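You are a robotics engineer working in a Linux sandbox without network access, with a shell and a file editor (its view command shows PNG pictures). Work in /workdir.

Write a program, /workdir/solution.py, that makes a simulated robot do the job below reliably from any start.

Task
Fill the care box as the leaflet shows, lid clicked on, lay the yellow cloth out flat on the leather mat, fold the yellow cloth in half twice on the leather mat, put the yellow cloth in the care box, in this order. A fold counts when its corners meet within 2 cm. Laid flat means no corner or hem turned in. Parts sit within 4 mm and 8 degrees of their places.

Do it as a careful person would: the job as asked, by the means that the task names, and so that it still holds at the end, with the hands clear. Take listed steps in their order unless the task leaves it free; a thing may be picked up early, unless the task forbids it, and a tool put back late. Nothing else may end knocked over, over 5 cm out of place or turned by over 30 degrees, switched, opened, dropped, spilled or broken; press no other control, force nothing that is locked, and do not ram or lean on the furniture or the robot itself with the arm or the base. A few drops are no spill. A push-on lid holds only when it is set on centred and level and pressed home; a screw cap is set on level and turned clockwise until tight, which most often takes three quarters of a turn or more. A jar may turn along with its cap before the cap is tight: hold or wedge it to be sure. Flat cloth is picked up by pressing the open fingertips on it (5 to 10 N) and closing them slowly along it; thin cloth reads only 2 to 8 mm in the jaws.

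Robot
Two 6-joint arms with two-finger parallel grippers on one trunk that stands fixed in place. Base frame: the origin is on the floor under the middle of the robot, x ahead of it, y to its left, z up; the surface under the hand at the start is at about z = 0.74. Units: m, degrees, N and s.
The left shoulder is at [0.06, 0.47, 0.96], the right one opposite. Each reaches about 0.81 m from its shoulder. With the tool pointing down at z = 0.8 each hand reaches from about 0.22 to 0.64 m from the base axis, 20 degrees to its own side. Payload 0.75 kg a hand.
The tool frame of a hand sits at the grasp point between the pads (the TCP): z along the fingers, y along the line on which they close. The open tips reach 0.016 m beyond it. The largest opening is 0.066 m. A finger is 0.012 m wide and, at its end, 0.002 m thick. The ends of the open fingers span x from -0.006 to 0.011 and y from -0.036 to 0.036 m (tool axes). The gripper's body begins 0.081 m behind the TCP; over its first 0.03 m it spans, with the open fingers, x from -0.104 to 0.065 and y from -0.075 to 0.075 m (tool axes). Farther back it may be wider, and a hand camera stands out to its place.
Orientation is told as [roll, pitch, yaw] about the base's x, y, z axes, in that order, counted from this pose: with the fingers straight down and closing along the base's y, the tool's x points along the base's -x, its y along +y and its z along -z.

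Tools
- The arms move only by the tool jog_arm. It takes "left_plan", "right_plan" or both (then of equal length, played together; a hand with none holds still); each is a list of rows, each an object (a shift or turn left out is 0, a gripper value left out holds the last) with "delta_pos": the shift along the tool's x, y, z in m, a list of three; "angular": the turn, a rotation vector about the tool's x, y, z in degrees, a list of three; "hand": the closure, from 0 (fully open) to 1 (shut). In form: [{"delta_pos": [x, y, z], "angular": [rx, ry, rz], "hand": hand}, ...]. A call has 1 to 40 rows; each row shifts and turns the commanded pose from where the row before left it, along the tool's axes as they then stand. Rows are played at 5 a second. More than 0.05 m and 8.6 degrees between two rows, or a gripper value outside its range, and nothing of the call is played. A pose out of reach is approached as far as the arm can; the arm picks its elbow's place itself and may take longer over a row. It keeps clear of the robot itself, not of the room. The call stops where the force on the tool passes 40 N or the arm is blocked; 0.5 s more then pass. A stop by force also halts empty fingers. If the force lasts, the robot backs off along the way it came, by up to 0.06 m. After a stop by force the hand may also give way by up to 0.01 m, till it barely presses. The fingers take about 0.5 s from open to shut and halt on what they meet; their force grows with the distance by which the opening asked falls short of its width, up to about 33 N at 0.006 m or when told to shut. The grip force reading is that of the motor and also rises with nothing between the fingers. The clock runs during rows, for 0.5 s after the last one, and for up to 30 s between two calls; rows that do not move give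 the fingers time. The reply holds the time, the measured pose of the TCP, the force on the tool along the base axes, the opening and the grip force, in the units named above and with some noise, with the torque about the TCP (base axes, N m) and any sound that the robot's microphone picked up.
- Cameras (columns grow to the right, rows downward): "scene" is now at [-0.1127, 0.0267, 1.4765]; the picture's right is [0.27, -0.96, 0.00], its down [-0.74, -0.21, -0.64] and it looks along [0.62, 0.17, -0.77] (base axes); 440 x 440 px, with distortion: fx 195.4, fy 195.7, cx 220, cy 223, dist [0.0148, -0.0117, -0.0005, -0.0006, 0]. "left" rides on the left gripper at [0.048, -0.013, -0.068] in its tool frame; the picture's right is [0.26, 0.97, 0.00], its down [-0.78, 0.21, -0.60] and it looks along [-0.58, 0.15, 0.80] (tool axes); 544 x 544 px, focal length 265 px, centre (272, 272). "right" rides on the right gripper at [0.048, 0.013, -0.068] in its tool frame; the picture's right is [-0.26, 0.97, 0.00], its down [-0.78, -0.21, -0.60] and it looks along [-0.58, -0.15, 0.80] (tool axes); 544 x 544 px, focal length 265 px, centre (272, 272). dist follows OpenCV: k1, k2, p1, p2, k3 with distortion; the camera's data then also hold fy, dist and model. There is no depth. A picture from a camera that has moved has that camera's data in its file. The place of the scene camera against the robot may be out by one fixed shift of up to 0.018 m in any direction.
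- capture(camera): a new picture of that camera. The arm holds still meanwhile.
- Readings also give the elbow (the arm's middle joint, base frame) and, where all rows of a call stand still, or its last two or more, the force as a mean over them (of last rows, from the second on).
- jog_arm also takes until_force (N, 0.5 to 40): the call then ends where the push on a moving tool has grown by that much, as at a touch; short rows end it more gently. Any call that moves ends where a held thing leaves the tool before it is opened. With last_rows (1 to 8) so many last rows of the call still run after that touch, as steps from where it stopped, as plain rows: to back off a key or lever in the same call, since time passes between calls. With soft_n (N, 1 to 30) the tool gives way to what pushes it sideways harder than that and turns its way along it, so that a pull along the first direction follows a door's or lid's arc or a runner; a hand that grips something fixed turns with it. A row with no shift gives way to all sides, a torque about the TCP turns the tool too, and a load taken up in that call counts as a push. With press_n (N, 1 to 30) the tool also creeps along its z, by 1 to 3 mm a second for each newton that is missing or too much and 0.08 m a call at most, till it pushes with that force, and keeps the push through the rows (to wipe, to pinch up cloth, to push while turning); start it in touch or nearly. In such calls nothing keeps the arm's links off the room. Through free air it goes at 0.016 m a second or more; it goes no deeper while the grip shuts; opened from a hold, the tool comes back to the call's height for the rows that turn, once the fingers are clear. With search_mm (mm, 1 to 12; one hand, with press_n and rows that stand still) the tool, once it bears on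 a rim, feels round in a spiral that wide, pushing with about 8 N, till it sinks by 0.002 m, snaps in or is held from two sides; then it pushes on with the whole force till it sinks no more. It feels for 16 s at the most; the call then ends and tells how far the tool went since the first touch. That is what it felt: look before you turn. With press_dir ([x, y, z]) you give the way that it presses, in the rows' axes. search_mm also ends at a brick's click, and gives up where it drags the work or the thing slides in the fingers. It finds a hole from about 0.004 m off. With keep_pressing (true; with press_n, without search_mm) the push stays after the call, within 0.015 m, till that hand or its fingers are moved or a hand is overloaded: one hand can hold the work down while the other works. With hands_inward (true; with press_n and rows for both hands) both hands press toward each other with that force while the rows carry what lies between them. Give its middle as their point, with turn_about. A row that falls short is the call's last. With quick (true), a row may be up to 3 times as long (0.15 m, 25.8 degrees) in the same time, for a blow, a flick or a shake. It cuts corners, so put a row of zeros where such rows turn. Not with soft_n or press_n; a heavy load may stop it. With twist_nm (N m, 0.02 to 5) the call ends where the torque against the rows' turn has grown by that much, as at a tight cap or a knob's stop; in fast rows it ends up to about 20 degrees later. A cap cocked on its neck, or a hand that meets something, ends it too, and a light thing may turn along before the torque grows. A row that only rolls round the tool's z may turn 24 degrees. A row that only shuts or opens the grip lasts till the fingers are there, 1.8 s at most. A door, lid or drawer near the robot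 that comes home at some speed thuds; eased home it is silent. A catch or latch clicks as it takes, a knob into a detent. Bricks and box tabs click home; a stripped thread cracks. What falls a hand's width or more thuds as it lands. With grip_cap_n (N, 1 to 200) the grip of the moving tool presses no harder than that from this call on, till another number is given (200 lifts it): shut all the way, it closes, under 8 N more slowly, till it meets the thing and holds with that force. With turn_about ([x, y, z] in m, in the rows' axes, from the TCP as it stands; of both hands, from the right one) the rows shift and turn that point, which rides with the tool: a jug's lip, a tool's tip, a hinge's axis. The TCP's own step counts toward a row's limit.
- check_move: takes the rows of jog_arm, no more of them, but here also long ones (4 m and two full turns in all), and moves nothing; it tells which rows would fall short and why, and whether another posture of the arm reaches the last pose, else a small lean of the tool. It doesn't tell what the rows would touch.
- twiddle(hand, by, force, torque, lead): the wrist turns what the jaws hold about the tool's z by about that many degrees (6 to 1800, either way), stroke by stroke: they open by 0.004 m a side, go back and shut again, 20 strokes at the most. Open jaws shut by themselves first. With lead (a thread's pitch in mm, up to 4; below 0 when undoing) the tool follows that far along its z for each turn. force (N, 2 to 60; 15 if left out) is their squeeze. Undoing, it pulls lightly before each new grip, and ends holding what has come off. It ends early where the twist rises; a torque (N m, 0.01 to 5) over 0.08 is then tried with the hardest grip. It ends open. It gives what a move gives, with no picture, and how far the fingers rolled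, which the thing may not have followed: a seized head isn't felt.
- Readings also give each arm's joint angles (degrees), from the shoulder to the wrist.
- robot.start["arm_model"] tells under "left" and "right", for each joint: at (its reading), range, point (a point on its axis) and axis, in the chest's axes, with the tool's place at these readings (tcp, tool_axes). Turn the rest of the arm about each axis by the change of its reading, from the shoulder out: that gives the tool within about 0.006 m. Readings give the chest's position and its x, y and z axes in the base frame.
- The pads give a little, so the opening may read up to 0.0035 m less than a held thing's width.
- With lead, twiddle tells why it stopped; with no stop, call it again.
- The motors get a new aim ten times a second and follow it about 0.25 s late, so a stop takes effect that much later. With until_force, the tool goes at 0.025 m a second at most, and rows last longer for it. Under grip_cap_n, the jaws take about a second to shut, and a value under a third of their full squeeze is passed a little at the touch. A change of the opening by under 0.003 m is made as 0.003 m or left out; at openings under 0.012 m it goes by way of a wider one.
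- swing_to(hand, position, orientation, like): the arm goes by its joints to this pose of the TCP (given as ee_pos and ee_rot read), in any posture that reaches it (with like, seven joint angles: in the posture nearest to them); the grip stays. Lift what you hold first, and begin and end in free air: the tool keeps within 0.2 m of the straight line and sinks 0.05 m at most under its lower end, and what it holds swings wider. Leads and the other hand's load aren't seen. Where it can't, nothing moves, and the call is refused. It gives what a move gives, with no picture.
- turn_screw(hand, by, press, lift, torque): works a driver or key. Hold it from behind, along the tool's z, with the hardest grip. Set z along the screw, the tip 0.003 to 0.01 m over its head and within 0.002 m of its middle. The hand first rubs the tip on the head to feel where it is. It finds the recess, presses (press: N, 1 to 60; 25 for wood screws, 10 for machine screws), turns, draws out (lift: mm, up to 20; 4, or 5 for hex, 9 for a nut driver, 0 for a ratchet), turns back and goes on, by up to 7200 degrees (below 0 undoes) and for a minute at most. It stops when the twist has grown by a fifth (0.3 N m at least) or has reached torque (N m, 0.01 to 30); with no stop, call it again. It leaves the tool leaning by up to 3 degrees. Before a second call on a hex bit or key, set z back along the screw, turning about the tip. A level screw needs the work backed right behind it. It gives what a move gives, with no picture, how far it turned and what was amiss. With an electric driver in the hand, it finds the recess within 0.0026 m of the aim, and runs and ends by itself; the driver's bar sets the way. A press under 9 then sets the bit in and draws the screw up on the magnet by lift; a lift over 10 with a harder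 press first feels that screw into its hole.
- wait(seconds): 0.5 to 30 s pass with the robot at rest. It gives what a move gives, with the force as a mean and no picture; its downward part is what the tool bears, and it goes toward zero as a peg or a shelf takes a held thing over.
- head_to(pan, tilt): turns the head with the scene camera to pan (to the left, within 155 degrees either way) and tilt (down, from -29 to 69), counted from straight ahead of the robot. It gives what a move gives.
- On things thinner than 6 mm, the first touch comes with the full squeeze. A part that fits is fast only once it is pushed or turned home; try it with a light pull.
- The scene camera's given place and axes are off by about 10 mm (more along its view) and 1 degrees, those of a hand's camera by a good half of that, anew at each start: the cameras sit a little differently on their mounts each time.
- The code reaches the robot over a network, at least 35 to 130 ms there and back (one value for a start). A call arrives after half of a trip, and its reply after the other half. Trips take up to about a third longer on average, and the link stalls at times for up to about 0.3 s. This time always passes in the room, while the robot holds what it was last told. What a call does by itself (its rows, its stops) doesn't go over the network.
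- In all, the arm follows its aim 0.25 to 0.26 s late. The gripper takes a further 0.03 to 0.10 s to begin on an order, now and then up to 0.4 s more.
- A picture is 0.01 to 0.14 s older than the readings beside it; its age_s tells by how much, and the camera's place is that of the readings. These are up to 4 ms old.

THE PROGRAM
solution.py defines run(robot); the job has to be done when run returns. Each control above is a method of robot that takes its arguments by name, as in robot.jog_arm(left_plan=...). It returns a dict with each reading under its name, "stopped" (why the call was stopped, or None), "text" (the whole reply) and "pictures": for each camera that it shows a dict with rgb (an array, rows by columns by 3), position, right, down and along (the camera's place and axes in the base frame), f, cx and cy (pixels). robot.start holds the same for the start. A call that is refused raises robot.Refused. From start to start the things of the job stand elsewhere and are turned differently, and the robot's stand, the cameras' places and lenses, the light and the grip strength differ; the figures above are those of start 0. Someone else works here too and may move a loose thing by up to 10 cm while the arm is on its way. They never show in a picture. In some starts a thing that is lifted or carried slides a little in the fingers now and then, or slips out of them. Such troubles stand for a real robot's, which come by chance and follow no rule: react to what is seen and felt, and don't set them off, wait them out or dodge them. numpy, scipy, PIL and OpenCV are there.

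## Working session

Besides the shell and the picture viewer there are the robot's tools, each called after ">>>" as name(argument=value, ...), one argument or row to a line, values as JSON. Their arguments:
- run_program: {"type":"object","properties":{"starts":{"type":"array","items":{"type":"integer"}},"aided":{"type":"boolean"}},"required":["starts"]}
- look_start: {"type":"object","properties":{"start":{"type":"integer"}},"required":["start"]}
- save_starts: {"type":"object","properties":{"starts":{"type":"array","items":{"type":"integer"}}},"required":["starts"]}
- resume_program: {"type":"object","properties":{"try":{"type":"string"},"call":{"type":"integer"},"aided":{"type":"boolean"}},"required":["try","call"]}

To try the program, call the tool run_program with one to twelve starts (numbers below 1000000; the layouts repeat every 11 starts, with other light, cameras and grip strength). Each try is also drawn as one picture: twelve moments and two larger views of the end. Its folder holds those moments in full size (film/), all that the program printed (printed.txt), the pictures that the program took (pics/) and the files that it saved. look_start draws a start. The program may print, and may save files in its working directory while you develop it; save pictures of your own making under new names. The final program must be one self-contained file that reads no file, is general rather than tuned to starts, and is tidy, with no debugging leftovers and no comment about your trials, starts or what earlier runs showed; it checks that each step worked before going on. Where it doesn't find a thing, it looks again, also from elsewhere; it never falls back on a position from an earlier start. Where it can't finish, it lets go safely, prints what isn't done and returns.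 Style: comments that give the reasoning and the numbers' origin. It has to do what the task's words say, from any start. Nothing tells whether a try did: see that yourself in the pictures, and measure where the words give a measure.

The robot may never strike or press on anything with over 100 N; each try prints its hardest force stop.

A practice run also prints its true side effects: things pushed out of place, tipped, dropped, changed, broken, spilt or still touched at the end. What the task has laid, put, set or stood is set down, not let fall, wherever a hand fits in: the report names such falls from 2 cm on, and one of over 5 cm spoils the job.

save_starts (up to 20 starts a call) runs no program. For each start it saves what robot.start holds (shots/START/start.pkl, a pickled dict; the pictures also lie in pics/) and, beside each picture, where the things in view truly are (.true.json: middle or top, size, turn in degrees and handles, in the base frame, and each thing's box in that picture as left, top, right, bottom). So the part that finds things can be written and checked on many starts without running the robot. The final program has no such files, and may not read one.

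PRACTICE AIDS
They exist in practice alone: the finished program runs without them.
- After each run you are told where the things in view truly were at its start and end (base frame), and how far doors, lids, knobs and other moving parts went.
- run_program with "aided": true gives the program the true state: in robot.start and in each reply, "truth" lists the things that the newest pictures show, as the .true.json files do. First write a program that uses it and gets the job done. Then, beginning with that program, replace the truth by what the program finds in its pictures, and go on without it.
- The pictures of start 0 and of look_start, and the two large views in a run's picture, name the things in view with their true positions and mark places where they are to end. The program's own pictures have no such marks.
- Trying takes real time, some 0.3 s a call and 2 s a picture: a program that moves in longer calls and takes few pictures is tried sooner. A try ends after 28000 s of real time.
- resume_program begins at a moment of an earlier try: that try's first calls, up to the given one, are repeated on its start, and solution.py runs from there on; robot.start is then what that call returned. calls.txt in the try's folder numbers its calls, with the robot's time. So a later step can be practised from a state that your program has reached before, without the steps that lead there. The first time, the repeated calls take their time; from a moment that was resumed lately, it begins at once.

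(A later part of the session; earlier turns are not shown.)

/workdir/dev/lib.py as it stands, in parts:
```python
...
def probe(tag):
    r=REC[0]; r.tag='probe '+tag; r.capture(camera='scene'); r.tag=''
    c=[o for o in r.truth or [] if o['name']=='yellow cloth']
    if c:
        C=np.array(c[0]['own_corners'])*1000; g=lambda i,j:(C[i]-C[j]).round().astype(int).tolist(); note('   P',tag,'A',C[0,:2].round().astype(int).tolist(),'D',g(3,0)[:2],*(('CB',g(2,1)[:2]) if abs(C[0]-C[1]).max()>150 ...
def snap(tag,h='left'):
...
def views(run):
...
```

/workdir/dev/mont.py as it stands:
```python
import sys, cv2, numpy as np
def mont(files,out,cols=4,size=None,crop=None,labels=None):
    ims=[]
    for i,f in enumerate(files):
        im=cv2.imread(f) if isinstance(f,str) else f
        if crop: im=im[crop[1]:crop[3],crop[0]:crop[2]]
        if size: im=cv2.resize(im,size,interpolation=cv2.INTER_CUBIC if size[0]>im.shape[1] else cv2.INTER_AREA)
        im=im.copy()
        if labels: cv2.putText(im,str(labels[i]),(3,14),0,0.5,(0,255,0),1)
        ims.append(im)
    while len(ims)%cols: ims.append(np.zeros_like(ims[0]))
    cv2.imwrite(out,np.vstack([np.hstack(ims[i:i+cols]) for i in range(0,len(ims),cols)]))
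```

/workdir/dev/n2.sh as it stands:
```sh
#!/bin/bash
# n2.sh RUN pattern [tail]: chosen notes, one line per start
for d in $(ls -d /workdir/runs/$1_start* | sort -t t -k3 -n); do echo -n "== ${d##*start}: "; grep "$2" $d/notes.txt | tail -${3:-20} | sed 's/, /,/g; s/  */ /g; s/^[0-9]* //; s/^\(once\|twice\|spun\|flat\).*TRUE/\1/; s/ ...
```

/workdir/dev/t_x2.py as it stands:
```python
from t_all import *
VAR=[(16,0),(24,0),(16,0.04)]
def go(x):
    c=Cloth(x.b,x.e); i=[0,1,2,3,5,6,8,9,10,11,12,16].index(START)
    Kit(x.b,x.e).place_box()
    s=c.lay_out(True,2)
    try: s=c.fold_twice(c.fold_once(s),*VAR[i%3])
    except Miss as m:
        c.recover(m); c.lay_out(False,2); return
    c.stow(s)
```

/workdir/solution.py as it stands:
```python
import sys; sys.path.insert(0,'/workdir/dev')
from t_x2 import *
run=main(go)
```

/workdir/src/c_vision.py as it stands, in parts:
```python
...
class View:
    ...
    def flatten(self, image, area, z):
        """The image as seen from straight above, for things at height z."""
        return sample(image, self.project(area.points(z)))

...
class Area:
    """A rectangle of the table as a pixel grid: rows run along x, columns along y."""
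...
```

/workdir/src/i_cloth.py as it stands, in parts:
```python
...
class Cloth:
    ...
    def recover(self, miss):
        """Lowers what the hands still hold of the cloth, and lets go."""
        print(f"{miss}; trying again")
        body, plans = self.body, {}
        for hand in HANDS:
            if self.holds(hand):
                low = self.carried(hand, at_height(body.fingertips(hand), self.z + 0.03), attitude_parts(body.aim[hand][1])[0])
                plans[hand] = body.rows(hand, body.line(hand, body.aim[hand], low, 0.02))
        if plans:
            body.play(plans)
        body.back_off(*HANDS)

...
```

>>> run_program(
  starts=[0,1,2,3,5,6,8,9,10,11,12,16],
  aided=true,
)

```text
start 0: the program ran to its end; ended at 684 s after 417 calls; force stops 0; side effects: none; picture: runs/153_start0/film.png
truly, at the start (base frame, m): care box middle [0.435, 0.39, 0.753], turned -28.0 degrees; polish tin middle [0.567, -0.036, 0.759], turned -91.0 degrees; polish brush middle [0.638, -0.175, 0.757], turned 77.0 degrees; polish tin lid middle [0.513, -0.116, 0.745], turned -83.0 degrees; yellow cloth middle [0.389, -0.132, 0.758], its own corners [[0.358, -0.022, 0.741], [0.364, -0.124, 0.741], [0.49, -0.228, 0.741], [0.319, -0.151, 0.741]], 24% lying open; leather mat top [0.455, 0.195, 0.742], turned -90.0 degrees; care box top [0.418, 0.357, 0.747], turned -28.0 degrees; long candle arm middle [0.31, -0.595, 0.769], turned -90.0 degrees; candlestick foot middle [0.49, -0.595, 0.819], turned -90.0 degrees; drip pan middle [0.41, -0.355, 0.745], turned -90.0 degrees; drip pan middle [0.315, -0.355, 0.745], turned -90.0 degrees
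truly, at the end (base frame, m): care box middle [0.453, 0.503, 0.751], turned -90.0 degrees; polish tin middle [0.567, -0.036, 0.759], turned -91.0 degrees; polish brush middle [0.638, -0.175, 0.757], turned 77.0 degrees; polish tin lid middle [0.513, -0.116, 0.745], turned -83.0 degrees; yellow cloth middle [0.382, 0.136, 0.756], its own corners [[0.434, 0.316, 0.764], [0.419, 0.122, 0.743], [0.403, -0.046, 0.741], [0.421, 0.05, 0.743]], 33% lying open; leather mat top [0.455, 0.195, 0.742], turned -90.0 degrees; care box top [0.416, 0.503, 0.745], turned -90.0 degrees; drip pan middle [0.315, -0.355, 0.745], turned -90.0 degrees; drip pan middle [0.41, -0.355, 0.745], turned -90.0 degrees; long candle arm middle [0.31, -0.595, 0.769], turned -90.0 degrees; drip pan middle [0.315, -0.26, 0.745], turned -90.0 degrees; care kit leaflet middle [0.791, 0.219, 0.873], turned -81.0 degrees; drip pan middle [0.41, -0.26, 0.745], turned -90.0 degrees; drip pan middle [0.5, -0.307, 0.745], turned -90.0 degrees; candlestick foot middle [0.49, -0.595, 0.819], turned -90.0 degrees; short candle arm middle [0.585, -0.32, 0.767], turned -90.0 degrees
Trouble('the cloth does not lie flat')

start 1: the program ran to its end; ended at 753 s after 450 calls; force stops 0; side effects: none; picture: runs/153_start1/film.png
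truly, at the start (base frame, m): care box middle [0.425, 0.459, 0.752], turned 81.0 degrees; polish tin middle [0.517, -0.023, 0.759], turned -69.0 degrees; polish brush middle [0.651, -0.134, 0.757], turned 77.0 degrees; polish tin lid middle [0.557, -0.11, 0.745], turned 173.0 degrees; yellow cloth middle [0.389, -0.132, 0.758], its own corners [[0.358, -0.022, 0.741], [0.364, -0.124, 0.741], [0.49, -0.229, 0.741], [0.319, -0.151, 0.741]], 24% lying open; leather mat top [0.455, 0.195, 0.742], turned -90.0 degrees; care box top [0.461, 0.453, 0.746], turned 81.0 degrees; drip pan middle [0.315, -0.26, 0.745], turned -90.0 degrees; drip pan middle [0.41, -0.26, 0.745], turned -90.0 degrees; drip pan middle [0.315, -0.355, 0.745], turned -90.0 degrees; drip pan middle [0.5, -0.307, 0.745], turned -90.0 degrees; drip pan middle [0.41, -0.355, 0.745], turned -90.0 degrees; short candle arm middle [0.585, -0.32, 0.767], turned -90.0 degrees
truly, at the end (base frame, m): care box middle [0.459, 0.499, 0.751], turned -92.0 degrees; polish tin middle [0.532, -0.027, 0.759], turned -65.0 degrees; polish brush middle [0.651, -0.134, 0.757], turned 77.0 degrees; polish tin lid middle [0.557, -0.11, 0.745], turned 173.0 degrees; yellow cloth middle [0.411, 0.138, 0.752], its own corners [[0.375, 0.05, 0.748], [0.385, -0.002, 0.742], [0.451, 0.129, 0.743], [0.415, 0.304, 0.752]], 42% lying open; leather mat top [0.455, 0.195, 0.742], turned -90.0 degrees; care box top [0.422, 0.501, 0.745], turned -92.0 degrees; drip pan middle [0.315, -0.355, 0.745], turned -90.0 degrees; drip pan middle [0.41, -0.355, 0.745], turned -90.0 degrees; long candle arm middle [0.31, -0.595, 0.769], turned -90.0 degrees; drip pan middle [0.315, -0.26, 0.745], turned -90.0 degrees; drip pan middle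 [0.41, -0.26, 0.745], turned -90.0 degrees; drip pan middle [0.5, -0.307, 0.745], turned -90.0 degrees; care kit leaflet middle [0.821, 0.238, 0.873], turned -90.0 degrees; candlestick foot middle [0.49, -0.595, 0.819], turned -90.0 degrees; short candle arm middle [0.585, -0.32, 0.767], turned -90.0 degrees
Trouble('the cloth does not lie flat')

start 2: the program ran to its end; ended at 799 s after 484 calls; force stops 0; side effects: none; picture: runs/153_start2/film.png
truly, at the start (base frame, m): care box middle [0.457, 0.382, 0.753], turned 84.0 degrees; polish tin middle [0.476, -0.088, 0.759], turned -104.0 degrees; polish brush middle [0.615, -0.075, 0.757], turned -3.0 degrees; polish tin lid middle [0.607, -0.167, 0.745], turned 68.0 degrees; yellow cloth middle [0.389, -0.132, 0.758], its own corners [[0.358, -0.022, 0.741], [0.364, -0.124, 0.741], [0.49, -0.229, 0.741], [0.319, -0.151, 0.741]], 24% lying open; leather mat top [0.455, 0.195, 0.742], turned -90.0 degrees; care box top [0.494, 0.378, 0.747], turned 84.0 degrees; drip pan middle [0.315, -0.26, 0.745], turned -90.0 degrees; drip pan middle [0.41, -0.26, 0.745], turned -90.0 degrees; drip pan middle [0.5, -0.307, 0.745], turned -90.0 degrees; drip pan middle [0.315, -0.355, 0.745], turned -90.0 degrees; drip pan middle [0.41, -0.355, 0.745], turned -90.0 degrees; short candle arm middle [0.585, -0.32, 0.767], turned -90.0 degrees
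truly, at the end (base frame, m): care box middle [0.439, 0.501, 0.751], turned -91.0 degrees; polish tin middle [0.476, -0.088, 0.759], turned -104.0 degrees; polish brush middle [0.615, -0.075, 0.757], turned -3.0 degrees; polish tin lid middle [0.607, -0.167, 0.745], turned 68.0 degrees; yellow cloth middle [0.428, 0.141, 0.754], its own corners [[0.449, 0.019, 0.743], [0.385, 0.143, 0.743], [0.466, 0.213, 0.743], [0.355, 0.085, 0.75]], 29% lying open; leather mat top [0.455, 0.195, 0.742], turned -90.0 degrees; care box top [0.402, 0.501, 0.745], turned -91.0 degrees; drip pan middle [0.315, -0.355, 0.745], turned -90.0 degrees; drip pan middle [0.41, -0.355, 0.745], turned -90.0 degrees; long candle arm middle [0.31, -0.595, 0.769], turned -90.0 degrees; drip pan middle [0.315, -0.26, 0.745], turned -90.0 degrees; drip pan middle [0.41, -0.26, 0.745], turned -90.0 degrees; care kit leaflet middle [0.798, 0.187, 0.873], turned -89.0 degrees; drip pan middle [0.5, -0.307, 0.745], turned -90.0 degrees; candlestick foot middle [0.49, -0.595, 0.819], turned -90.0 degrees; short candle arm middle [0.585, -0.32, 0.767], turned -90.0 degrees
Trouble('the cloth does not lie flat')

start 3: the program ran to its end; ended at 709 s after 423 calls; force stops 0; side effects: none; picture: runs/153_start3/film.png
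truly, at the start (base frame, m): care box middle [0.387, 0.442, 0.752], turned -178.0 degrees; polish tin middle [0.661, 0.179, 0.76], turned -9.0 degrees; polish brush middle [0.559, -0.066, 0.757], turned -2.0 degrees; polish tin lid middle [0.614, -0.151, 0.745], turned 100.0 degrees; yellow cloth middle [0.389, -0.132, 0.758], its own corners [[0.358, -0.022, 0.741], [0.364, -0.124, 0.741], [0.49, -0.228, 0.741], [0.319, -0.151, 0.741]], 24% lying open; leather mat top [0.455, 0.195, 0.742], turned -90.0 degrees; care box top [0.385, 0.479, 0.746], turned -178.0 degrees; drip pan middle [0.315, -0.26, 0.745], turned -90.0 degrees; drip pan middle [0.41, -0.26, 0.745], turned -90.0 degrees; drip pan middle [0.5, -0.307, 0.745], turned -90.0 degrees; drip pan middle [0.315, -0.355, 0.745], turned -90.0 degrees; drip pan middle [0.41, -0.355, 0.745], turned -90.0 degrees; care kit leaflet middle [0.812, 0.159, 0.873], turned -87.0 degrees; short candle arm middle [0.585, -0.32, 0.767], turned -90.0 degrees
truly, at the end (base frame, m): care box middle [0.455, 0.502, 0.751], turned -90.0 degrees; polish tin middle [0.661, 0.179, 0.76], turned -9.0 degrees; polish brush middle [0.559, -0.066, 0.757], turned -2.0 degrees; polish tin lid middle [0.614, -0.151, 0.745], turned 100.0 degrees; yellow cloth middle [0.432, 0.125, 0.752], its own corners [[0.413, 0.121, 0.743], [0.414, 0.31, 0.743], [0.401, 0.082, 0.743], [0.476, -0.034, 0.753]], 47% lying open; leather mat top [0.455, 0.195, 0.742], turned -90.0 degrees; care box top [0.418, 0.502, 0.745], turned -90.0 degrees; drip pan middle [0.315, -0.355, 0.745], turned -90.0 degrees; drip pan middle [0.41, -0.355, 0.745], turned -90.0 degrees; long candle arm middle [0.31, -0.595, 0.769], turned -90.0 degrees; drip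 pan middle [0.315, -0.26, 0.745], turned -90.0 degrees; drip pan middle [0.41, -0.26, 0.745], turned -90.0 degrees; drip pan middle [0.5, -0.307, 0.745], turned -90.0 degrees; candlestick foot middle [0.49, -0.595, 0.819], turned -90.0 degrees; care kit leaflet middle [0.812, 0.159, 0.873], turned -87.0 degrees; short candle arm middle [0.585, -0.32, 0.767], turned -90.0 degrees
Trouble('the cloth does not lie flat')

start 5: the program ran to its end; ended at 759 s after 448 calls; force stops 0; side effects: none; picture: runs/153_start5/film.png
truly, at the start (base frame, m): care box middle [0.471, 0.415, 0.753], turned -11.0 degrees; polish tin middle [0.521, -0.056, 0.759], turned 172.0 degrees; polish brush middle [0.608, -0.087, 0.757], turned 102.0 degrees; polish tin lid middle [0.522, -0.142, 0.745], turned 95.0 degrees; yellow cloth middle [0.389, -0.132, 0.758], its own corners [[0.358, -0.022, 0.741], [0.364, -0.124, 0.741], [0.49, -0.228, 0.741], [0.319, -0.151, 0.741]], 24% lying open; leather mat top [0.455, 0.195, 0.742], turned -90.0 degrees; care box top [0.464, 0.378, 0.747], turned -11.0 degrees; drip pan middle [0.315, -0.26, 0.745], turned -90.0 degrees; drip pan middle [0.41, -0.26, 0.745], turned -90.0 degrees; drip pan middle [0.315, -0.355, 0.745], turned -90.0 degrees; drip pan middle [0.5, -0.307, 0.745], turned -90.0 degrees; drip pan middle [0.41, -0.355, 0.745], turned -90.0 degrees; short candle arm middle [0.585, -0.32, 0.767], turned -90.0 degrees
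truly, at the end (base frame, m): care box middle [0.448, 0.502, 0.751], turned -89.0 degrees; polish tin middle [0.521, -0.056, 0.759], turned 172.0 degrees; polish brush middle [0.608, -0.087, 0.757], turned 102.0 degrees; polish tin lid middle [0.522, -0.142, 0.745], turned 95.0 degrees; yellow cloth middle [0.422, 0.211, 0.755], its own corners [[0.43, 0.127, 0.744], [0.363, 0.273, 0.751], [0.32, 0.215, 0.746], [0.346, 0.292, 0.743]], 28% lying open; leather mat top [0.455, 0.195, 0.742], turned -90.0 degrees; care box top [0.411, 0.502, 0.745], turned -89.0 degrees; drip pan middle [0.315, -0.355, 0.745], turned -90.0 degrees; drip pan middle [0.41, -0.355, 0.745], turned -90.0 degrees; long candle arm middle [0.31, -0.595, 0.769], turned -90.0 degrees; drip pan middle [0.315, -0.26, 0.745], turned -90.0 degrees; drip pan middle [0.41, -0.26, 0.745], turned -90.0 degrees; drip pan middle [0.5, -0.307, 0.745], turned -90.0 degrees; candlestick foot middle [0.49, -0.595, 0.819], turned -90.0 degrees; care kit leaflet middle [0.821, 0.158, 0.873], turned -92.0 degrees; short candle arm middle [0.585, -0.32, 0.767], turned -90.0 degrees
Trouble('the cloth does not lie flat')

start 6: the program ran to its end; ended at 729 s after 442 calls; force stops 0; side effects: none; picture: runs/153_start6/film.png
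truly, at the start (base frame, m): care box middle [0.489, 0.421, 0.753], turned -162.0 degrees; polish tin middle [0.576, -0.02, 0.759], turned -97.0 degrees; polish brush middle [0.676, 0.196, 0.757], turned -101.0 degrees; polish tin lid middle [0.616, -0.114, 0.745], turned -123.0 degrees; yellow cloth middle [0.389, -0.132, 0.758], its own corners [[0.358, -0.022, 0.741], [0.364, -0.124, 0.741], [0.49, -0.229, 0.741], [0.319, -0.151, 0.741]], 24% lying open; leather mat top [0.455, 0.195, 0.742], turned -90.0 degrees; care box top [0.478, 0.456, 0.746], turned -162.0 degrees; long candle arm middle [0.31, -0.595, 0.769], turned -90.0 degrees; candlestick foot middle [0.49, -0.595, 0.819], turned -90.0 degrees; drip pan middle [0.41, -0.355, 0.745], turned -90.0 degrees; drip pan middle [0.315, -0.355, 0.745], turned -90.0 degrees; candlestick leaflet middle [0.779, -0.595, 0.873], turned -90.0 degrees; drip pan middle [0.5, -0.307, 0.745], turned -90.0 degrees
truly, at the end (base frame, m): care box middle [0.45, 0.503, 0.751], turned -90.0 degrees; polish tin middle [0.576, -0.02, 0.759], turned -97.0 degrees; polish brush middle [0.676, 0.196, 0.757], turned -101.0 degrees; polish tin lid middle [0.616, -0.114, 0.745], turned -123.0 degrees; yellow cloth middle [0.286, 0.173, 0.746], its own corners [[0.373, 0.121, 0.743], [0.273, 0.028, 0.742], [0.439, 0.216, 0.743], [0.239, 0.314, 0.718]], 54% lying open; leather mat top [0.455, 0.195, 0.742], turned -90.0 degrees; care box top [0.413, 0.503, 0.745], turned -90.0 degrees; drip pan middle [0.315, -0.355, 0.745], turned -90.0 degrees; drip pan middle [0.41, -0.355, 0.745], turned -90.0 degrees; long candle arm middle [0.31, -0.595, 0.769], turned -90.0 degrees; drip pan middle [0.315, -0.26, 0.745], turned -90.0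 degrees; drip pan middle [0.41, -0.26, 0.745], turned -90.0 degrees; drip pan middle [0.5, -0.307, 0.745], turned -90.0 degrees; candlestick foot middle [0.49, -0.595, 0.819], turned -90.0 degrees; short candle arm middle [0.585, -0.32, 0.767], turned -90.0 degrees
Trouble('the cloth does not lie flat')

start 8: the program ran to its end; ended at 675 s after 410 calls; force stops 1, the hardest at 45 N; side effects: none; picture: runs/153_start8/film.png
truly, at the start (base frame, m): care box middle [0.537, 0.444, 0.753], turned -9.0 degrees; polish tin middle [0.483, -0.009, 0.759], turned 81.0 degrees; polish brush middle [0.625, 0.081, 0.759], turned 124.0 degrees; polish tin lid middle [0.615, -0.061, 0.745], turned -85.0 degrees; yellow cloth middle [0.389, -0.082, 0.758], its own corners [[0.358, 0.028, 0.741], [0.364, -0.074, 0.741], [0.49, -0.179, 0.741], [0.319, -0.101, 0.741]], 24% lying open; leather mat top [0.455, 0.245, 0.742], turned -90.0 degrees; care box top [0.531, 0.408, 0.747], turned -9.0 degrees; drip pan middle [0.315, -0.21, 0.745], turned -90.0 degrees; drip pan middle [0.41, -0.21, 0.745], turned -90.0 degrees; care kit leaflet middle [0.805, 0.309, 0.873], turned -87.0 degrees; drip pan middle [0.315, -0.305, 0.745], turned -90.0 degrees; drip pan middle [0.41, -0.305, 0.745], turned -90.0 degrees
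truly, at the end (base frame, m): care box middle [0.457, 0.552, 0.751], turned -91.0 degrees; polish tin middle [0.492, -0.017, 0.759], turned 79.0 degrees; polish brush middle [0.626, 0.081, 0.759], turned 123.0 degrees; polish tin lid middle [0.615, -0.061, 0.745], turned -85.0 degrees; yellow cloth middle [0.415, 0.136, 0.75], its own corners [[0.419, 0.338, 0.743], [0.403, 0.098, 0.742], [0.419, -0.007, 0.741], [0.441, 0.104, 0.751]], 43% lying open; leather mat top [0.455, 0.245, 0.742], turned -90.0 degrees; drip pan middle [0.41, -0.21, 0.745], turned -90.0 degrees; drip pan middle [0.315, -0.21, 0.745], turned -90.0 degrees; drip pan middle [0.5, -0.257, 0.745], turned -90.0 degrees; short candle arm middle [0.585, -0.27, 0.767], turned -90.0 degrees; drip pan middle [0.41, -0.305, 0.745], turned -90.0 degrees; long candle arm middle [0.31, -0.545, 0.769], turned -90.0 degrees; drip pan middle [0.315, -0.305, 0.745], turned -90.0 degrees; candlestick foot middle [0.49, -0.545, 0.819], turned -90.0 degrees
Trouble('the cloth does not lie flat')

start 9: the program ran to its end; ended at 711 s after 428 calls; force stops 0; side effects: none; picture: runs/153_start9/film.png
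truly, at the start (base frame, m): care box middle [0.414, 0.419, 0.753], turned 177.0 degrees; polish tin middle [0.59, -0.036, 0.759], turned -91.0 degrees; polish brush middle [0.645, -0.203, 0.757], turned -90.0 degrees; polish tin lid middle [0.522, -0.143, 0.745], turned 49.0 degrees; yellow cloth middle [0.389, -0.132, 0.758], its own corners [[0.358, -0.022, 0.741], [0.364, -0.124, 0.741], [0.49, -0.229, 0.741], [0.319, -0.151, 0.741]], 24% lying open; leather mat top [0.455, 0.195, 0.742], turned -90.0 degrees; care box top [0.416, 0.456, 0.746], turned 177.0 degrees; long candle arm middle [0.31, -0.595, 0.769], turned -90.0 degrees; candlestick foot middle [0.49, -0.595, 0.819], turned -90.0 degrees; care kit leaflet middle [0.771, 0.144, 0.873], turned -89.0 degrees; drip pan middle [0.41, -0.355, 0.745], turned -90.0 degrees; drip pan middle [0.315, -0.355, 0.745], turned -90.0 degrees
truly, at the end (base frame, m): care box middle [0.444, 0.503, 0.751], turned -90.0 degrees; polish tin middle [0.59, -0.036, 0.759], turned -91.0 degrees; polish brush middle [0.645, -0.203, 0.757], turned -90.0 degrees; polish tin lid middle [0.522, -0.143, 0.745], turned 49.0 degrees; yellow cloth middle [0.383, 0.151, 0.757], its own corners [[0.392, -0.04, 0.741], [0.426, 0.169, 0.743], [0.392, 0.3, 0.744], [0.421, 0.083, 0.755]], 31% lying open; leather mat top [0.455, 0.195, 0.742], turned -90.0 degrees; care box top [0.407, 0.503, 0.745], turned -90.0 degrees; drip pan middle [0.315, -0.355, 0.745], turned -90.0 degrees; drip pan middle [0.41, -0.355, 0.745], turned -90.0 degrees; long candle arm middle [0.31, -0.595, 0.769], turned -90.0 degrees; drip pan middle [0.315, -0.26, 0.745], turned -90.0 degrees; drip pan middle [0.41, -0.26, 0.745], turned -90.0 degrees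; care kit leaflet middle [0.771, 0.144, 0.873], turned -89.0 degrees; drip pan middle [0.5, -0.307, 0.745], turned -90.0 degrees; candlestick foot middle [0.49, -0.595, 0.819], turned -90.0 degrees; short candle arm middle [0.585, -0.32, 0.767], turned -90.0 degrees
Trouble('the cloth does not lie flat')

start 10: the program ran to its end; ended at 491 s after 305 calls; force stops 0; side effects: none; picture: runs/153_start10/film.png
truly, at the start (base frame, m): care box middle [0.491, 0.42, 0.753], turned -123.0 degrees; polish tin middle [0.479, -0.052, 0.759], turned 141.0 degrees; polish brush middle [0.599, -0.077, 0.757], turned -94.0 degrees; polish tin lid middle [0.688, -0.198, 0.745], turned -65.0 degrees; yellow cloth middle [0.389, -0.132, 0.758], its own corners [[0.358, -0.022, 0.741], [0.364, -0.124, 0.741], [0.49, -0.229, 0.741], [0.319, -0.151, 0.741]], 24% lying open; leather mat top [0.455, 0.195, 0.742], turned -90.0 degrees; care box top [0.46, 0.441, 0.746], turned -123.0 degrees; drip pan middle [0.315, -0.26, 0.745], turned -90.0 degrees; drip pan middle [0.41, -0.26, 0.745], turned -90.0 degrees; drip pan middle [0.5, -0.307, 0.745], turned -90.0 degrees; drip pan middle [0.315, -0.355, 0.745], turned -90.0 degrees; drip pan middle [0.41, -0.355, 0.745], turned -90.0 degrees; short candle arm middle [0.585, -0.32, 0.767], turned -90.0 degrees
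truly, at the end (base frame, m): care box middle [0.448, 0.503, 0.751], turned -90.0 degrees; polish tin middle [0.479, -0.055, 0.759], turned 139.0 degrees; polish brush middle [0.599, -0.077, 0.757], turned -94.0 degrees; polish tin lid middle [0.688, -0.198, 0.745], turned -65.0 degrees; yellow cloth middle [0.432, 0.11, 0.755], its own corners [[0.396, 0.025, 0.757], [0.453, -0.035, 0.749], [0.39, 0.024, 0.749], [0.417, 0.298, 0.743]], 34% lying open; leather mat top [0.455, 0.195, 0.742], turned -90.0 degrees; care box top [0.411, 0.503, 0.745], turned -90.0 degrees; drip pan middle [0.315, -0.355, 0.745], turned -90.0 degrees; drip pan middle [0.41, -0.355, 0.745], turned -90.0 degrees; long candle arm middle [0.31, -0.595, 0.769], turned -90.0 degrees; care kit leaflet middle [0.8, 0.261, 0.873], turned -88.0 degrees; drip pan middle [0.315, -0.26, 0.745], turned -90.0 degrees; drip pan middle [0.41, -0.26, 0.745], turned -90.0 degrees; drip pan middle [0.5, -0.307, 0.745], turned -90.0 degrees; candlestick foot middle [0.49, -0.595, 0.819], turned -90.0 degrees; short candle arm middle [0.585, -0.32, 0.767], turned -90.0 degrees
Trouble('the cloth does not lie flat')

start 11: the program ran to its end; ended at 765 s after 455 calls; force stops 1, the hardest at 40 N; side effects: none; picture: runs/153_start11/film.png
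truly, at the start (base frame, m): care box middle [0.435, 0.389, 0.753], turned -28.0 degrees; polish tin middle [0.567, -0.036, 0.759], turned -91.0 degrees; polish brush middle [0.638, -0.176, 0.757], turned 76.0 degrees; polish tin lid middle [0.513, -0.116, 0.745], turned -83.0 degrees; yellow cloth middle [0.389, -0.132, 0.758], its own corners [[0.358, -0.022, 0.741], [0.364, -0.124, 0.741], [0.49, -0.229, 0.741], [0.319, -0.151, 0.741]], 24% lying open; leather mat top [0.455, 0.195, 0.742], turned -90.0 degrees; care box top [0.418, 0.357, 0.747], turned -28.0 degrees; long candle arm middle [0.31, -0.595, 0.769], turned -90.0 degrees; candlestick foot middle [0.49, -0.595, 0.819], turned -90.0 degrees; drip pan middle [0.41, -0.355, 0.745], turned -90.0 degrees; drip pan middle [0.315, -0.355, 0.745], turned -90.0 degrees
truly, at the end (base frame, m): care box middle [0.451, 0.503, 0.751], turned -90.0 degrees; polish tin middle [0.567, -0.036, 0.759], turned -91.0 degrees; polish brush middle [0.638, -0.176, 0.757], turned 76.0 degrees; polish tin lid middle [0.513, -0.116, 0.745], turned -83.0 degrees; yellow cloth middle [0.409, 0.115, 0.752], its own corners [[0.482, 0.286, 0.743], [0.348, 0.046, 0.745], [0.489, 0.011, 0.741], [0.429, 0.102, 0.743]], 35% lying open; leather mat top [0.455, 0.195, 0.742], turned -90.0 degrees; care box top [0.414, 0.503, 0.745], turned -90.0 degrees; drip pan middle [0.315, -0.355, 0.745], turned -90.0 degrees; drip pan middle [0.41, -0.355, 0.745], turned -90.0 degrees; long candle arm middle [0.31, -0.595, 0.769], turned -90.0 degrees; care kit leaflet middle [0.791, 0.218, 0.873], turned -81.0 degrees; drip pan middle [0.315, -0.26, 0.745], turned -90.0 degrees; drip pan middle [0.41, -0.26, 0.745], turned -90.0 degrees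; drip pan middle [0.5, -0.307, 0.745], turned -90.0 degrees; candlestick foot middle [0.49, -0.595, 0.819], turned -90.0 degrees; short candle arm middle [0.585, -0.32, 0.767], turned -90.0 degrees
Trouble('the cloth does not lie flat')

start 12: the program ran to its end; ended at 710 s after 399 calls; force stops 1, the hardest at 50 N; side effects: none; picture: runs/153_start12/film.png
truly, at the start (base frame, m): care box middle [0.425, 0.459, 0.752], turned 81.0 degrees; polish tin middle [0.517, -0.023, 0.759], turned -69.0 degrees; polish brush middle [0.651, -0.134, 0.757], turned 77.0 degrees; polish tin lid middle [0.557, -0.11, 0.745], turned 173.0 degrees; yellow cloth middle [0.389, -0.132, 0.758], its own corners [[0.358, -0.022, 0.741], [0.364, -0.124, 0.741], [0.49, -0.229, 0.741], [0.319, -0.151, 0.741]], 24% lying open; leather mat top [0.455, 0.195, 0.742], turned -90.0 degrees; care box top [0.461, 0.453, 0.746], turned 81.0 degrees; long candle arm middle [0.31, -0.595, 0.769], turned -90.0 degrees; candlestick foot middle [0.49, -0.595, 0.819], turned -90.0 degrees; drip pan middle [0.41, -0.355, 0.745], turned -90.0 degrees; drip pan middle [0.315, -0.355, 0.745], turned -90.0 degrees
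truly, at the end (base frame, m): care box middle [0.461, 0.501, 0.751], turned -91.0 degrees; polish tin middle [0.527, -0.031, 0.759], turned -73.0 degrees; polish brush middle [0.651, -0.134, 0.757], turned 77.0 degrees; polish tin lid middle [0.557, -0.11, 0.745], turned 173.0 degrees; yellow cloth middle [0.41, 0.13, 0.754], its own corners [[0.411, 0.065, 0.743], [0.394, -0.009, 0.741], [0.464, 0.148, 0.743], [0.441, 0.288, 0.743]], 39% lying open; leather mat top [0.455, 0.195, 0.742], turned -90.0 degrees; care box top [0.424, 0.502, 0.745], turned -91.0 degrees; drip pan middle [0.315, -0.355, 0.745], turned -90.0 degrees; drip pan middle [0.41, -0.355, 0.745], turned -90.0 degrees; long candle arm middle [0.31, -0.595, 0.769], turned -90.0 degrees; drip pan middle [0.315, -0.26, 0.745], turned -90.0 degrees; drip pan middle [0.41, -0.26, 0.745], turned -90.0 degrees; care kit leaflet middle [0.821, 0.238, 0.873], turned -90.0 degrees; drip pan middle [0.5, -0.307, 0.745], turned -90.0 degrees; candlestick foot middle [0.49, -0.595, 0.819], turned -90.0 degrees; short candle arm middle [0.585, -0.32, 0.767], turned -90.0 degrees
Trouble('the cloth does not lie flat')

start 16: the program ran to its end; ended at 736 s after 454 calls; force stops 1, the hardest at 40 N; side effects: none; picture: runs/153_start16/film.png
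truly, at the start (base frame, m): care box middle [0.472, 0.415, 0.753], turned -11.0 degrees; polish tin middle [0.521, -0.056, 0.759], turned 172.0 degrees; polish brush middle [0.608, -0.088, 0.757], turned 102.0 degrees; polish tin lid middle [0.521, -0.142, 0.745], turned 95.0 degrees; yellow cloth middle [0.389, -0.132, 0.758], its own corners [[0.358, -0.022, 0.741], [0.364, -0.124, 0.741], [0.49, -0.229, 0.741], [0.319, -0.151, 0.741]], 24% lying open; leather mat top [0.455, 0.195, 0.742], turned -90.0 degrees; care box top [0.465, 0.378, 0.747], turned -11.0 degrees; drip pan middle [0.315, -0.26, 0.745], turned -90.0 degrees; drip pan middle [0.41, -0.26, 0.745], turned -90.0 degrees
truly, at the end (base frame, m): care box middle [0.448, 0.504, 0.751], turned -91.0 degrees; polish tin middle [0.532, -0.077, 0.759], turned 171.0 degrees; polish brush middle [0.608, -0.088, 0.757], turned 102.0 degrees; polish tin lid middle [0.521, -0.142, 0.745], turned 95.0 degrees; yellow cloth middle [0.418, 0.166, 0.754], its own corners [[0.422, 0.002, 0.748], [0.44, 0.147, 0.743], [0.443, 0.287, 0.743], [0.411, 0.155, 0.743]], 27% lying open; leather mat top [0.455, 0.195, 0.742], turned -90.0 degrees; care box top [0.411, 0.504, 0.745], turned -91.0 degrees; drip pan middle [0.315, -0.355, 0.745], turned -90.0 degrees; drip pan middle [0.41, -0.355, 0.745], turned -90.0 degrees; long candle arm middle [0.31, -0.595, 0.769], turned -90.0 degrees; drip pan middle [0.315, -0.26, 0.745], turned -90.0 degrees; drip pan middle [0.41, -0.26, 0.745], turned -90.0 degrees; drip pan middle [0.5, -0.307, 0.745], turned -90.0 degrees; candlestick foot middle [0.49, -0.595, 0.819], turned -90.0 degrees; care kit leaflet middle [0.821, 0.157, 0.873], turned -92.0 degrees; short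 candle arm middle [0.585, -0.32, 0.767], turned -90.0 degrees
Trouble('the cloth does not lie flat')
```

```bash
cd /workdir; dev/n2.sh 153 'HEM\|^[0-9]* once\|twice\|again\|taut' 14 | sed 's/; trying again//g; s/the cloth//g' | cut -c1-520
```

```text
== 0:  slipped|taut 0.936 [286,289,286,280] [396,411] [99,103,93,104] [436,181] 0 TRUE 0.93 z748 [395,414]|once 0.49 z757 [3,7]|HEM 16 rise 1.0 w 0.0018|s hems were not both gripped|the hands way was blocked|no pair of s corners was found|try: s=c.fold_twice(c.fold_once(s),*VAR[i%3])|File "/workdir/src/i_cloth.py",line 439,in fold_twice|
== 1: taut 0.939 [285,289,285,285] [397,412] [98,104,96,100] [438,182] 0 TRUE 0.95 z749 [400,414]|once 0.49 z758 [1,4]|the hands way was blocked|no pair of s corners was found|no pair of s corners was found|try: s=c.fold_twice(c.fold_once(s),*VAR[i%3])|File "/workdir/src/i_cloth.py",line 432,in fold_twice|
== 2: taut 0.936 [283,290,285,282] [392,413] [108,104,101,100] [449,180] 0 TRUE 0.94 z748 [395,416]|once 0.5 z757 [6,7]|HEM 16 rise 2.1 w 0.0022|s hems were not both gripped|no pair of s corners was found|no pair of s corners was found|try: s=c.fold_twice(c.fold_once(s),*VAR[i%3])|File "/workdir/src/i_cloth.py",line 439,in fold_twice|
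== 3: taut 0.936 [284,290,281,285] [393,412] [104,103,100,103] [437,182] 0 TRUE 0.94 z750 [397,412]|once 0.5 z757 [5,11]|HEM 16 rise 3.1 w 0.0019|s hems were not both gripped|no pair of s corners was found|no pair of s corners was found|try: s=c.fold_twice(c.fold_once(s),*VAR[i%3])|File "/workdir/src/i_cloth.py",line 439,in fold_twice|
== 5: taut 0.937 [282,288,286,284] [396,410] [101,107,99,102] [443,184] 0 TRUE 0.94 z748 [399,412]|once 0.49 z756 [1,8]|HEM 24 rise 8.5 w 0.0018|s hems were not both gripped|no pair of s corners was found|no pair of s corners was found|try: s=c.fold_twice(c.fold_once(s),*VAR[i%3])|File "/workdir/src/i_cloth.py",line 439,in fold_twice|
== 6: taut 0.937 [285,289,285,283] [394,413] [102,105,95,102] [441,183] -1 TRUE 0.95 z749 [395,414]|once 0.5 z756 [5,7]|HEM 16 rise 4.1 w 0.002|s hems were not both gripped|no pair of s corners was found|try: s=c.fold_twice(c.fold_once(s),*VAR[i%3])|File "/workdir/src/i_cloth.py",line 439,in fold_twice|
== 8: taut 0.930 [284,285,286,281] [396,408] [97,106,92,107] [437,208] 1 TRUE 0.94 z751 [397,413]|once 0.52 z757 [12,35]|HEM 16 rise 4.3 w 0.0017|s hems were not both gripped|taut 0.893 [233,287,284,292] [357,415] [119,107,104,98] [441,215] 0 TRUE 0.9 z758 [421,309]|the fingers met something hard|try: s=c.fold_twice(c.fold_once(s),*VAR[i%3])|File "/workdir/src/i_cloth.py",line 439,in fold_twice|
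== 9: taut 0.927 [281,288,281,284] [392,409] [102,110,99,102] [443,180] 0 TRUE 0.93 z749 [394,412]|once 0.5 z758 [3,4]|HEM 24 rise 1.6 w 0.002|s hems were not both gripped|no pair of s corners was found|try: s=c.fold_twice(c.fold_once(s),*VAR[i%3])|File "/workdir/src/i_cloth.py",line 439,in fold_twice|
== 10: taut 0.938 [285,288,284,284] [395,412] [104,107,101,96] [441,180] 0 TRUE 0.94 z750 [398,414]|s sides were not gripped|no pair of s corners was found|try: s=c.fold_twice(c.fold_once(s),*VAR[i%3])|
== 11: taut 0.955 [287,277,291,288] [404,404] [107,114,95,98] [438,183] 1 TRUE 0.97 z750 [402,414]|once 0.5 z760 [2,3]|HEM 16 rise 9.5 w 0.0008|s hems were not both gripped|no pair of s corners was found|no pair of s corners was found|try: s=c.fold_twice(c.fold_once(s),*VAR[i%3])|File "/workdir/src/i_cloth.py",line 439,in fold_twice|
== 12:  slipped|taut 0.930 [278,288,285,284] [391,411] [107,111,100,97] [441,179] 0 TRUE 0.93 z749 [394,414]|s sides were not gripped|the fingers met something hard|no pair of s corners was found|try: s=c.fold_twice(c.fold_once(s),*VAR[i%3])|
== 16: taut 0.937 [283,287,289,285] [397,412] [100,106,95,98] [445,182] -1 TRUE 0.95 z749 [397,414]|s sides were not gripped|no pair of s corners was found|no pair of s corners was found|try: s=c.fold_twice(c.fold_once(s),*VAR[i%3])|
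```

```bash
cd /workdir; for s in 10 12 16 3; do echo "== $s"; awk '/take left/&&!t{t=1} t' runs/153_start$s/notes.txt | awk '/not gripped|not both/{print;exit}{print}' | grep -v "tips\|rough\|yaws" | sed 's/, /,/g; s/  */ /g' | cut -c1-110 | tail -16 | tr '\n' '|'; echo; done; python3 dev/k5.py 153_start0,153_start2,153_start3,153_start5,153_start6,153_start9,153_start11,153_start8 g,s 8 200
```

```text
== 10
41 take left [324.0,-149.0] True [21,-79]|48 pinch left [ 1.8 -3.5 -0.1] 32 0|49 width 0.0|54 take left [291.0,-181.0] True [44,-60]|60 pinch left [ 3. -6.6 -1.7] 39 0|61 width 0.002|65 take right [471.0,-237.0] True [120,-152]|72 pinch right [ 1.2 2. -2.4] 0 0|73 width 0.0022|99 flat 0.964 [282,288,291,287] [413,399] [103,105,100,94] [430,184] -1 TRUE 0.97 z751 [284,289,292,293,401,41|118 taut 0.938 [285,288,284,284] [395,412] [104,107,101,96] [441,180] 0 TRUE 0.94 z750 [398,414]|128 pinch left [ 1.3 -2.2 0.4] 0 1|129 width 0.0021|142 pinch right [-1.1 -1. 0.7] 24 1|143 width 0.0|143 the cloth's sides were not gripped; trying again|
== 12
63 SHORT [('left',[328.0,-178.0,758.0],[331.0,-117.0,811.0])]|63 the cloth slipped; trying again|84 take left [293.0,-178.0] True [29,-46]|91 pinch left [ 2.2 -4.3 -1.5] 36 0|92 width 0.002|96 take right [459.0,-224.0] True [129,-145]|103 pinch right [ 1.6 1.4 -3.3] 0 0|104 width 0.002|130 flat 0.962 [281,288,294,285] [414,397] [102,107,99,98] [425,181] 1 TRUE 0.97 z750 [284,286,292,294,400,417|150 taut 0.930 [278,288,285,284] [391,411] [107,111,100,97] [441,179] 0 TRUE 0.93 z749 [394,414]|155 pinch left [ 1. -0.3 0.6] 0 0|156 STOP 156 in row 6 (left hand): the held thing left the tool|157 width 0.002|178 pinch right [ 1.5 -1. 0.2] 24 2|179 width 0.0|179 the cloth's sides were not gripped; trying again|
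== 16
44 take left [325.0,-147.0] True [22,-78]|51 pinch left [ 2. -4.2 2. ] 32 0|52 width 0.0019|56 take right [475.0,-228.0] True [117,-155]|63 pinch right [ 3.4 2.3 -1.5] 0 0|64 width 0.0022|90 flat 0.969 [285,290,294,287] [419,399] [97,104,93,102] [433,190] -5 TRUE 0.98 z748 [286,289,292,294,401,419|112 taut 0.937 [283,287,289,285] [397,412] [100,106,95,98] [445,182] -1 TRUE 0.95 z749 [397,414]|131 pinch left [-1.4 -1.3 0.7] 0 2|132 width 0.0019|153 pinch right [-1.6 -2.5 1.1] 24 2|154 width 0.0|154 the cloth's sides were not gripped; trying again|
== 3
57 width 0.0023|84 flat 0.967 [284,288,290,287] [415,397] [103,102,100,103] [426,187] -2 TRUE 0.97 z749 [283,287,292,292,398,4|106 taut 0.936 [284,290,281,285] [393,412] [104,103,100,103] [437,182] 0 TRUE 0.94 z750 [397,412]|112 pinch left [-0.3 0.1 0.4] 0 0|113 width 0.0019|127 pinch right [-0.2 -1.5 2. ] 24 1|128 width 0.0019|130 P up A [440,326] D [-1,6] CB [-7,5] 908|133 q [[-32,15,-14],[-2,18,-30]] [752,756]|143 once 0.493 [143,299,139,292] [332,324] [88,107,113,93] [381,180] 2 TRUE 0.5 z757 [5,11]|144 P once A [449,324] D [-8,7] CB [2,5] 757|157 spun 0.502 [294,145,297,146] [328,331] [86,95,107,113] [429,126] 0 TRUE 0.5 z756 [6,11]|158 P spun A [288,198] D [-8,-7] CB [-6,2] 756|172 pinch left [-0.7 3.3 1.1] 25 1|180 HEM 16 rise 3.1 w 0.0019|181 the cloth's hems were not both gripped; trying again|
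```

View /workdir/dev/m.png

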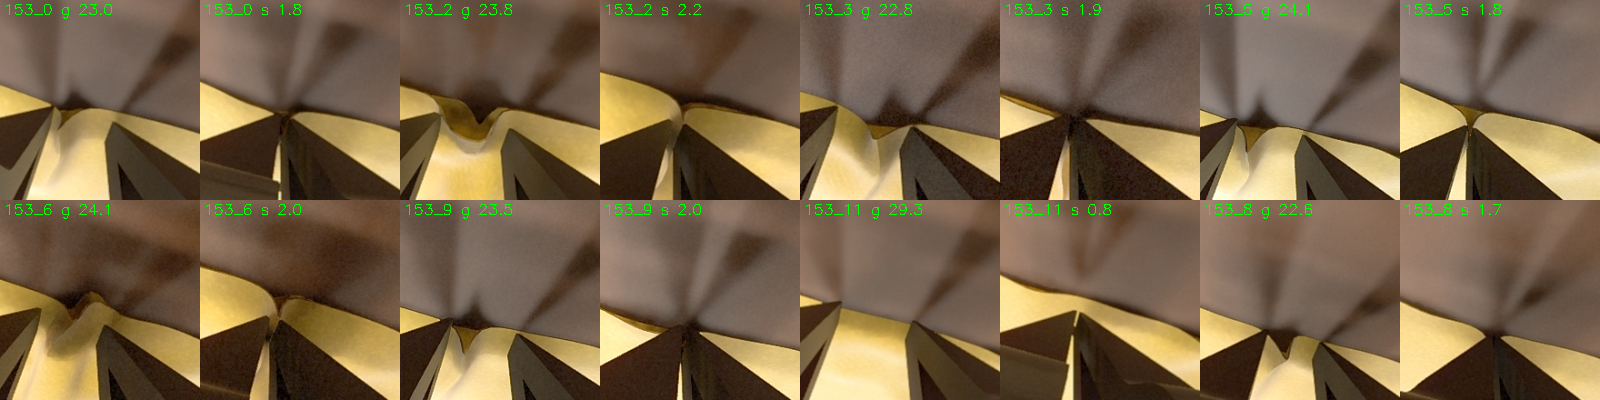

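```bash
cd /workdir; for r in 152 153; do grep -h "^[0-9]* \(flat\|taut\)" runs/${r}_start*/notes.txt | awk '{printf "%s%s ", substr($2,1,1),$3} END{print ""}'; done; diff runs/152_start6/solution.py runs/153_start6/solution.py; grep -h "line" runs/153_start*/notes.txt | grep -v File | awk '{printf "%s ",$3} END{print ""}'; python3 - <<'E'
import sys; sys.path.insert(0,'dev')
from lib import *
ims=[];lab=[]
for r in (0,1,2,3,5,9):
    d,V=views('153_start%d'%r); k=0
    for i,p in enumerate(d['pics']):
        if p['tag']=='probe kite' and k<4:
            k+=1; v=V(i); A=Area((0.25,-0.15),(0.6,0.38),0.002)
            c=[o for o in p['truth'] if o['name']=='yellow cloth']
            im=np.clip(v.flatten(v.rgb,A,0.745),0,255).astype(np.uint8)[::-1,::-1,::-1].copy()
            if c:
                for j,q in enumerate(c[0]['own_corners']): cv2.putText(im,'ABCD'[j] if q[2]>0.7445 else 'abcd'[j],(int((0.38-q[1])/0.002)-4,int((0.6-q[0])/0.002)+4),0,0.5,(255,0,0),2)
            ims.append(im); lab.append('%d %d'%(r,p['n']))
mont(ims,'dev/m.png',cols=6,size=(266,176),labels=lab)
E
```

```text
f0.965 t0.942 f0.966 t0.938 f0.968 t0.935 f0.959 t0.942 f0.930 t0.923 f0.972 t0.938 f0.972 t0.936 f0.968 t0.931 f0.968 t0.966 f0.965 t0.920 f0.965 t0.942 
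f0.971 t0.936 f0.967 t0.939 f0.964 t0.938 f0.521 f0.955 t0.955 f0.962 t0.930 f0.969 t0.937 f0.962 t0.936 f0.967 t0.936 f0.963 t0.937 f0.972 t0.937 f0.518 f0.963 t0.930 f0.916 t0.893 f0.967 t0.927 f0.641 
2c2
< from t_x1 import *
---
> from t_x2 import *
0.296 0.332 0.307 0.328 0.343 0.314 0.34 0.319 0.274 0.328 0.316 0.314 0.363 0.321 0.308 0.32 0.292 0.272 0.287 0.331 0.305 0.301 0.246 0.311 0.361 0.304 0.15 0.274 0.301 0.31 0.352 0.333 0.358 0.316 0.31 0.256 0.247 0.28 0.262 0.274 0.344 0.346 0.298 0.307 0.291 0.281 0.356 0.29 0.288 0.338 0.31 0.288 0.22 0.324 0.311 0.311 0.331 0.31 0.326 0.315 0.231 0.216 0.31 0.326 0.307 0.346 0.322 0.292 0.339 0.361 0.33 0.384 0.341 0.308 0.357 0.283 0.264 0.299 0.327 
```

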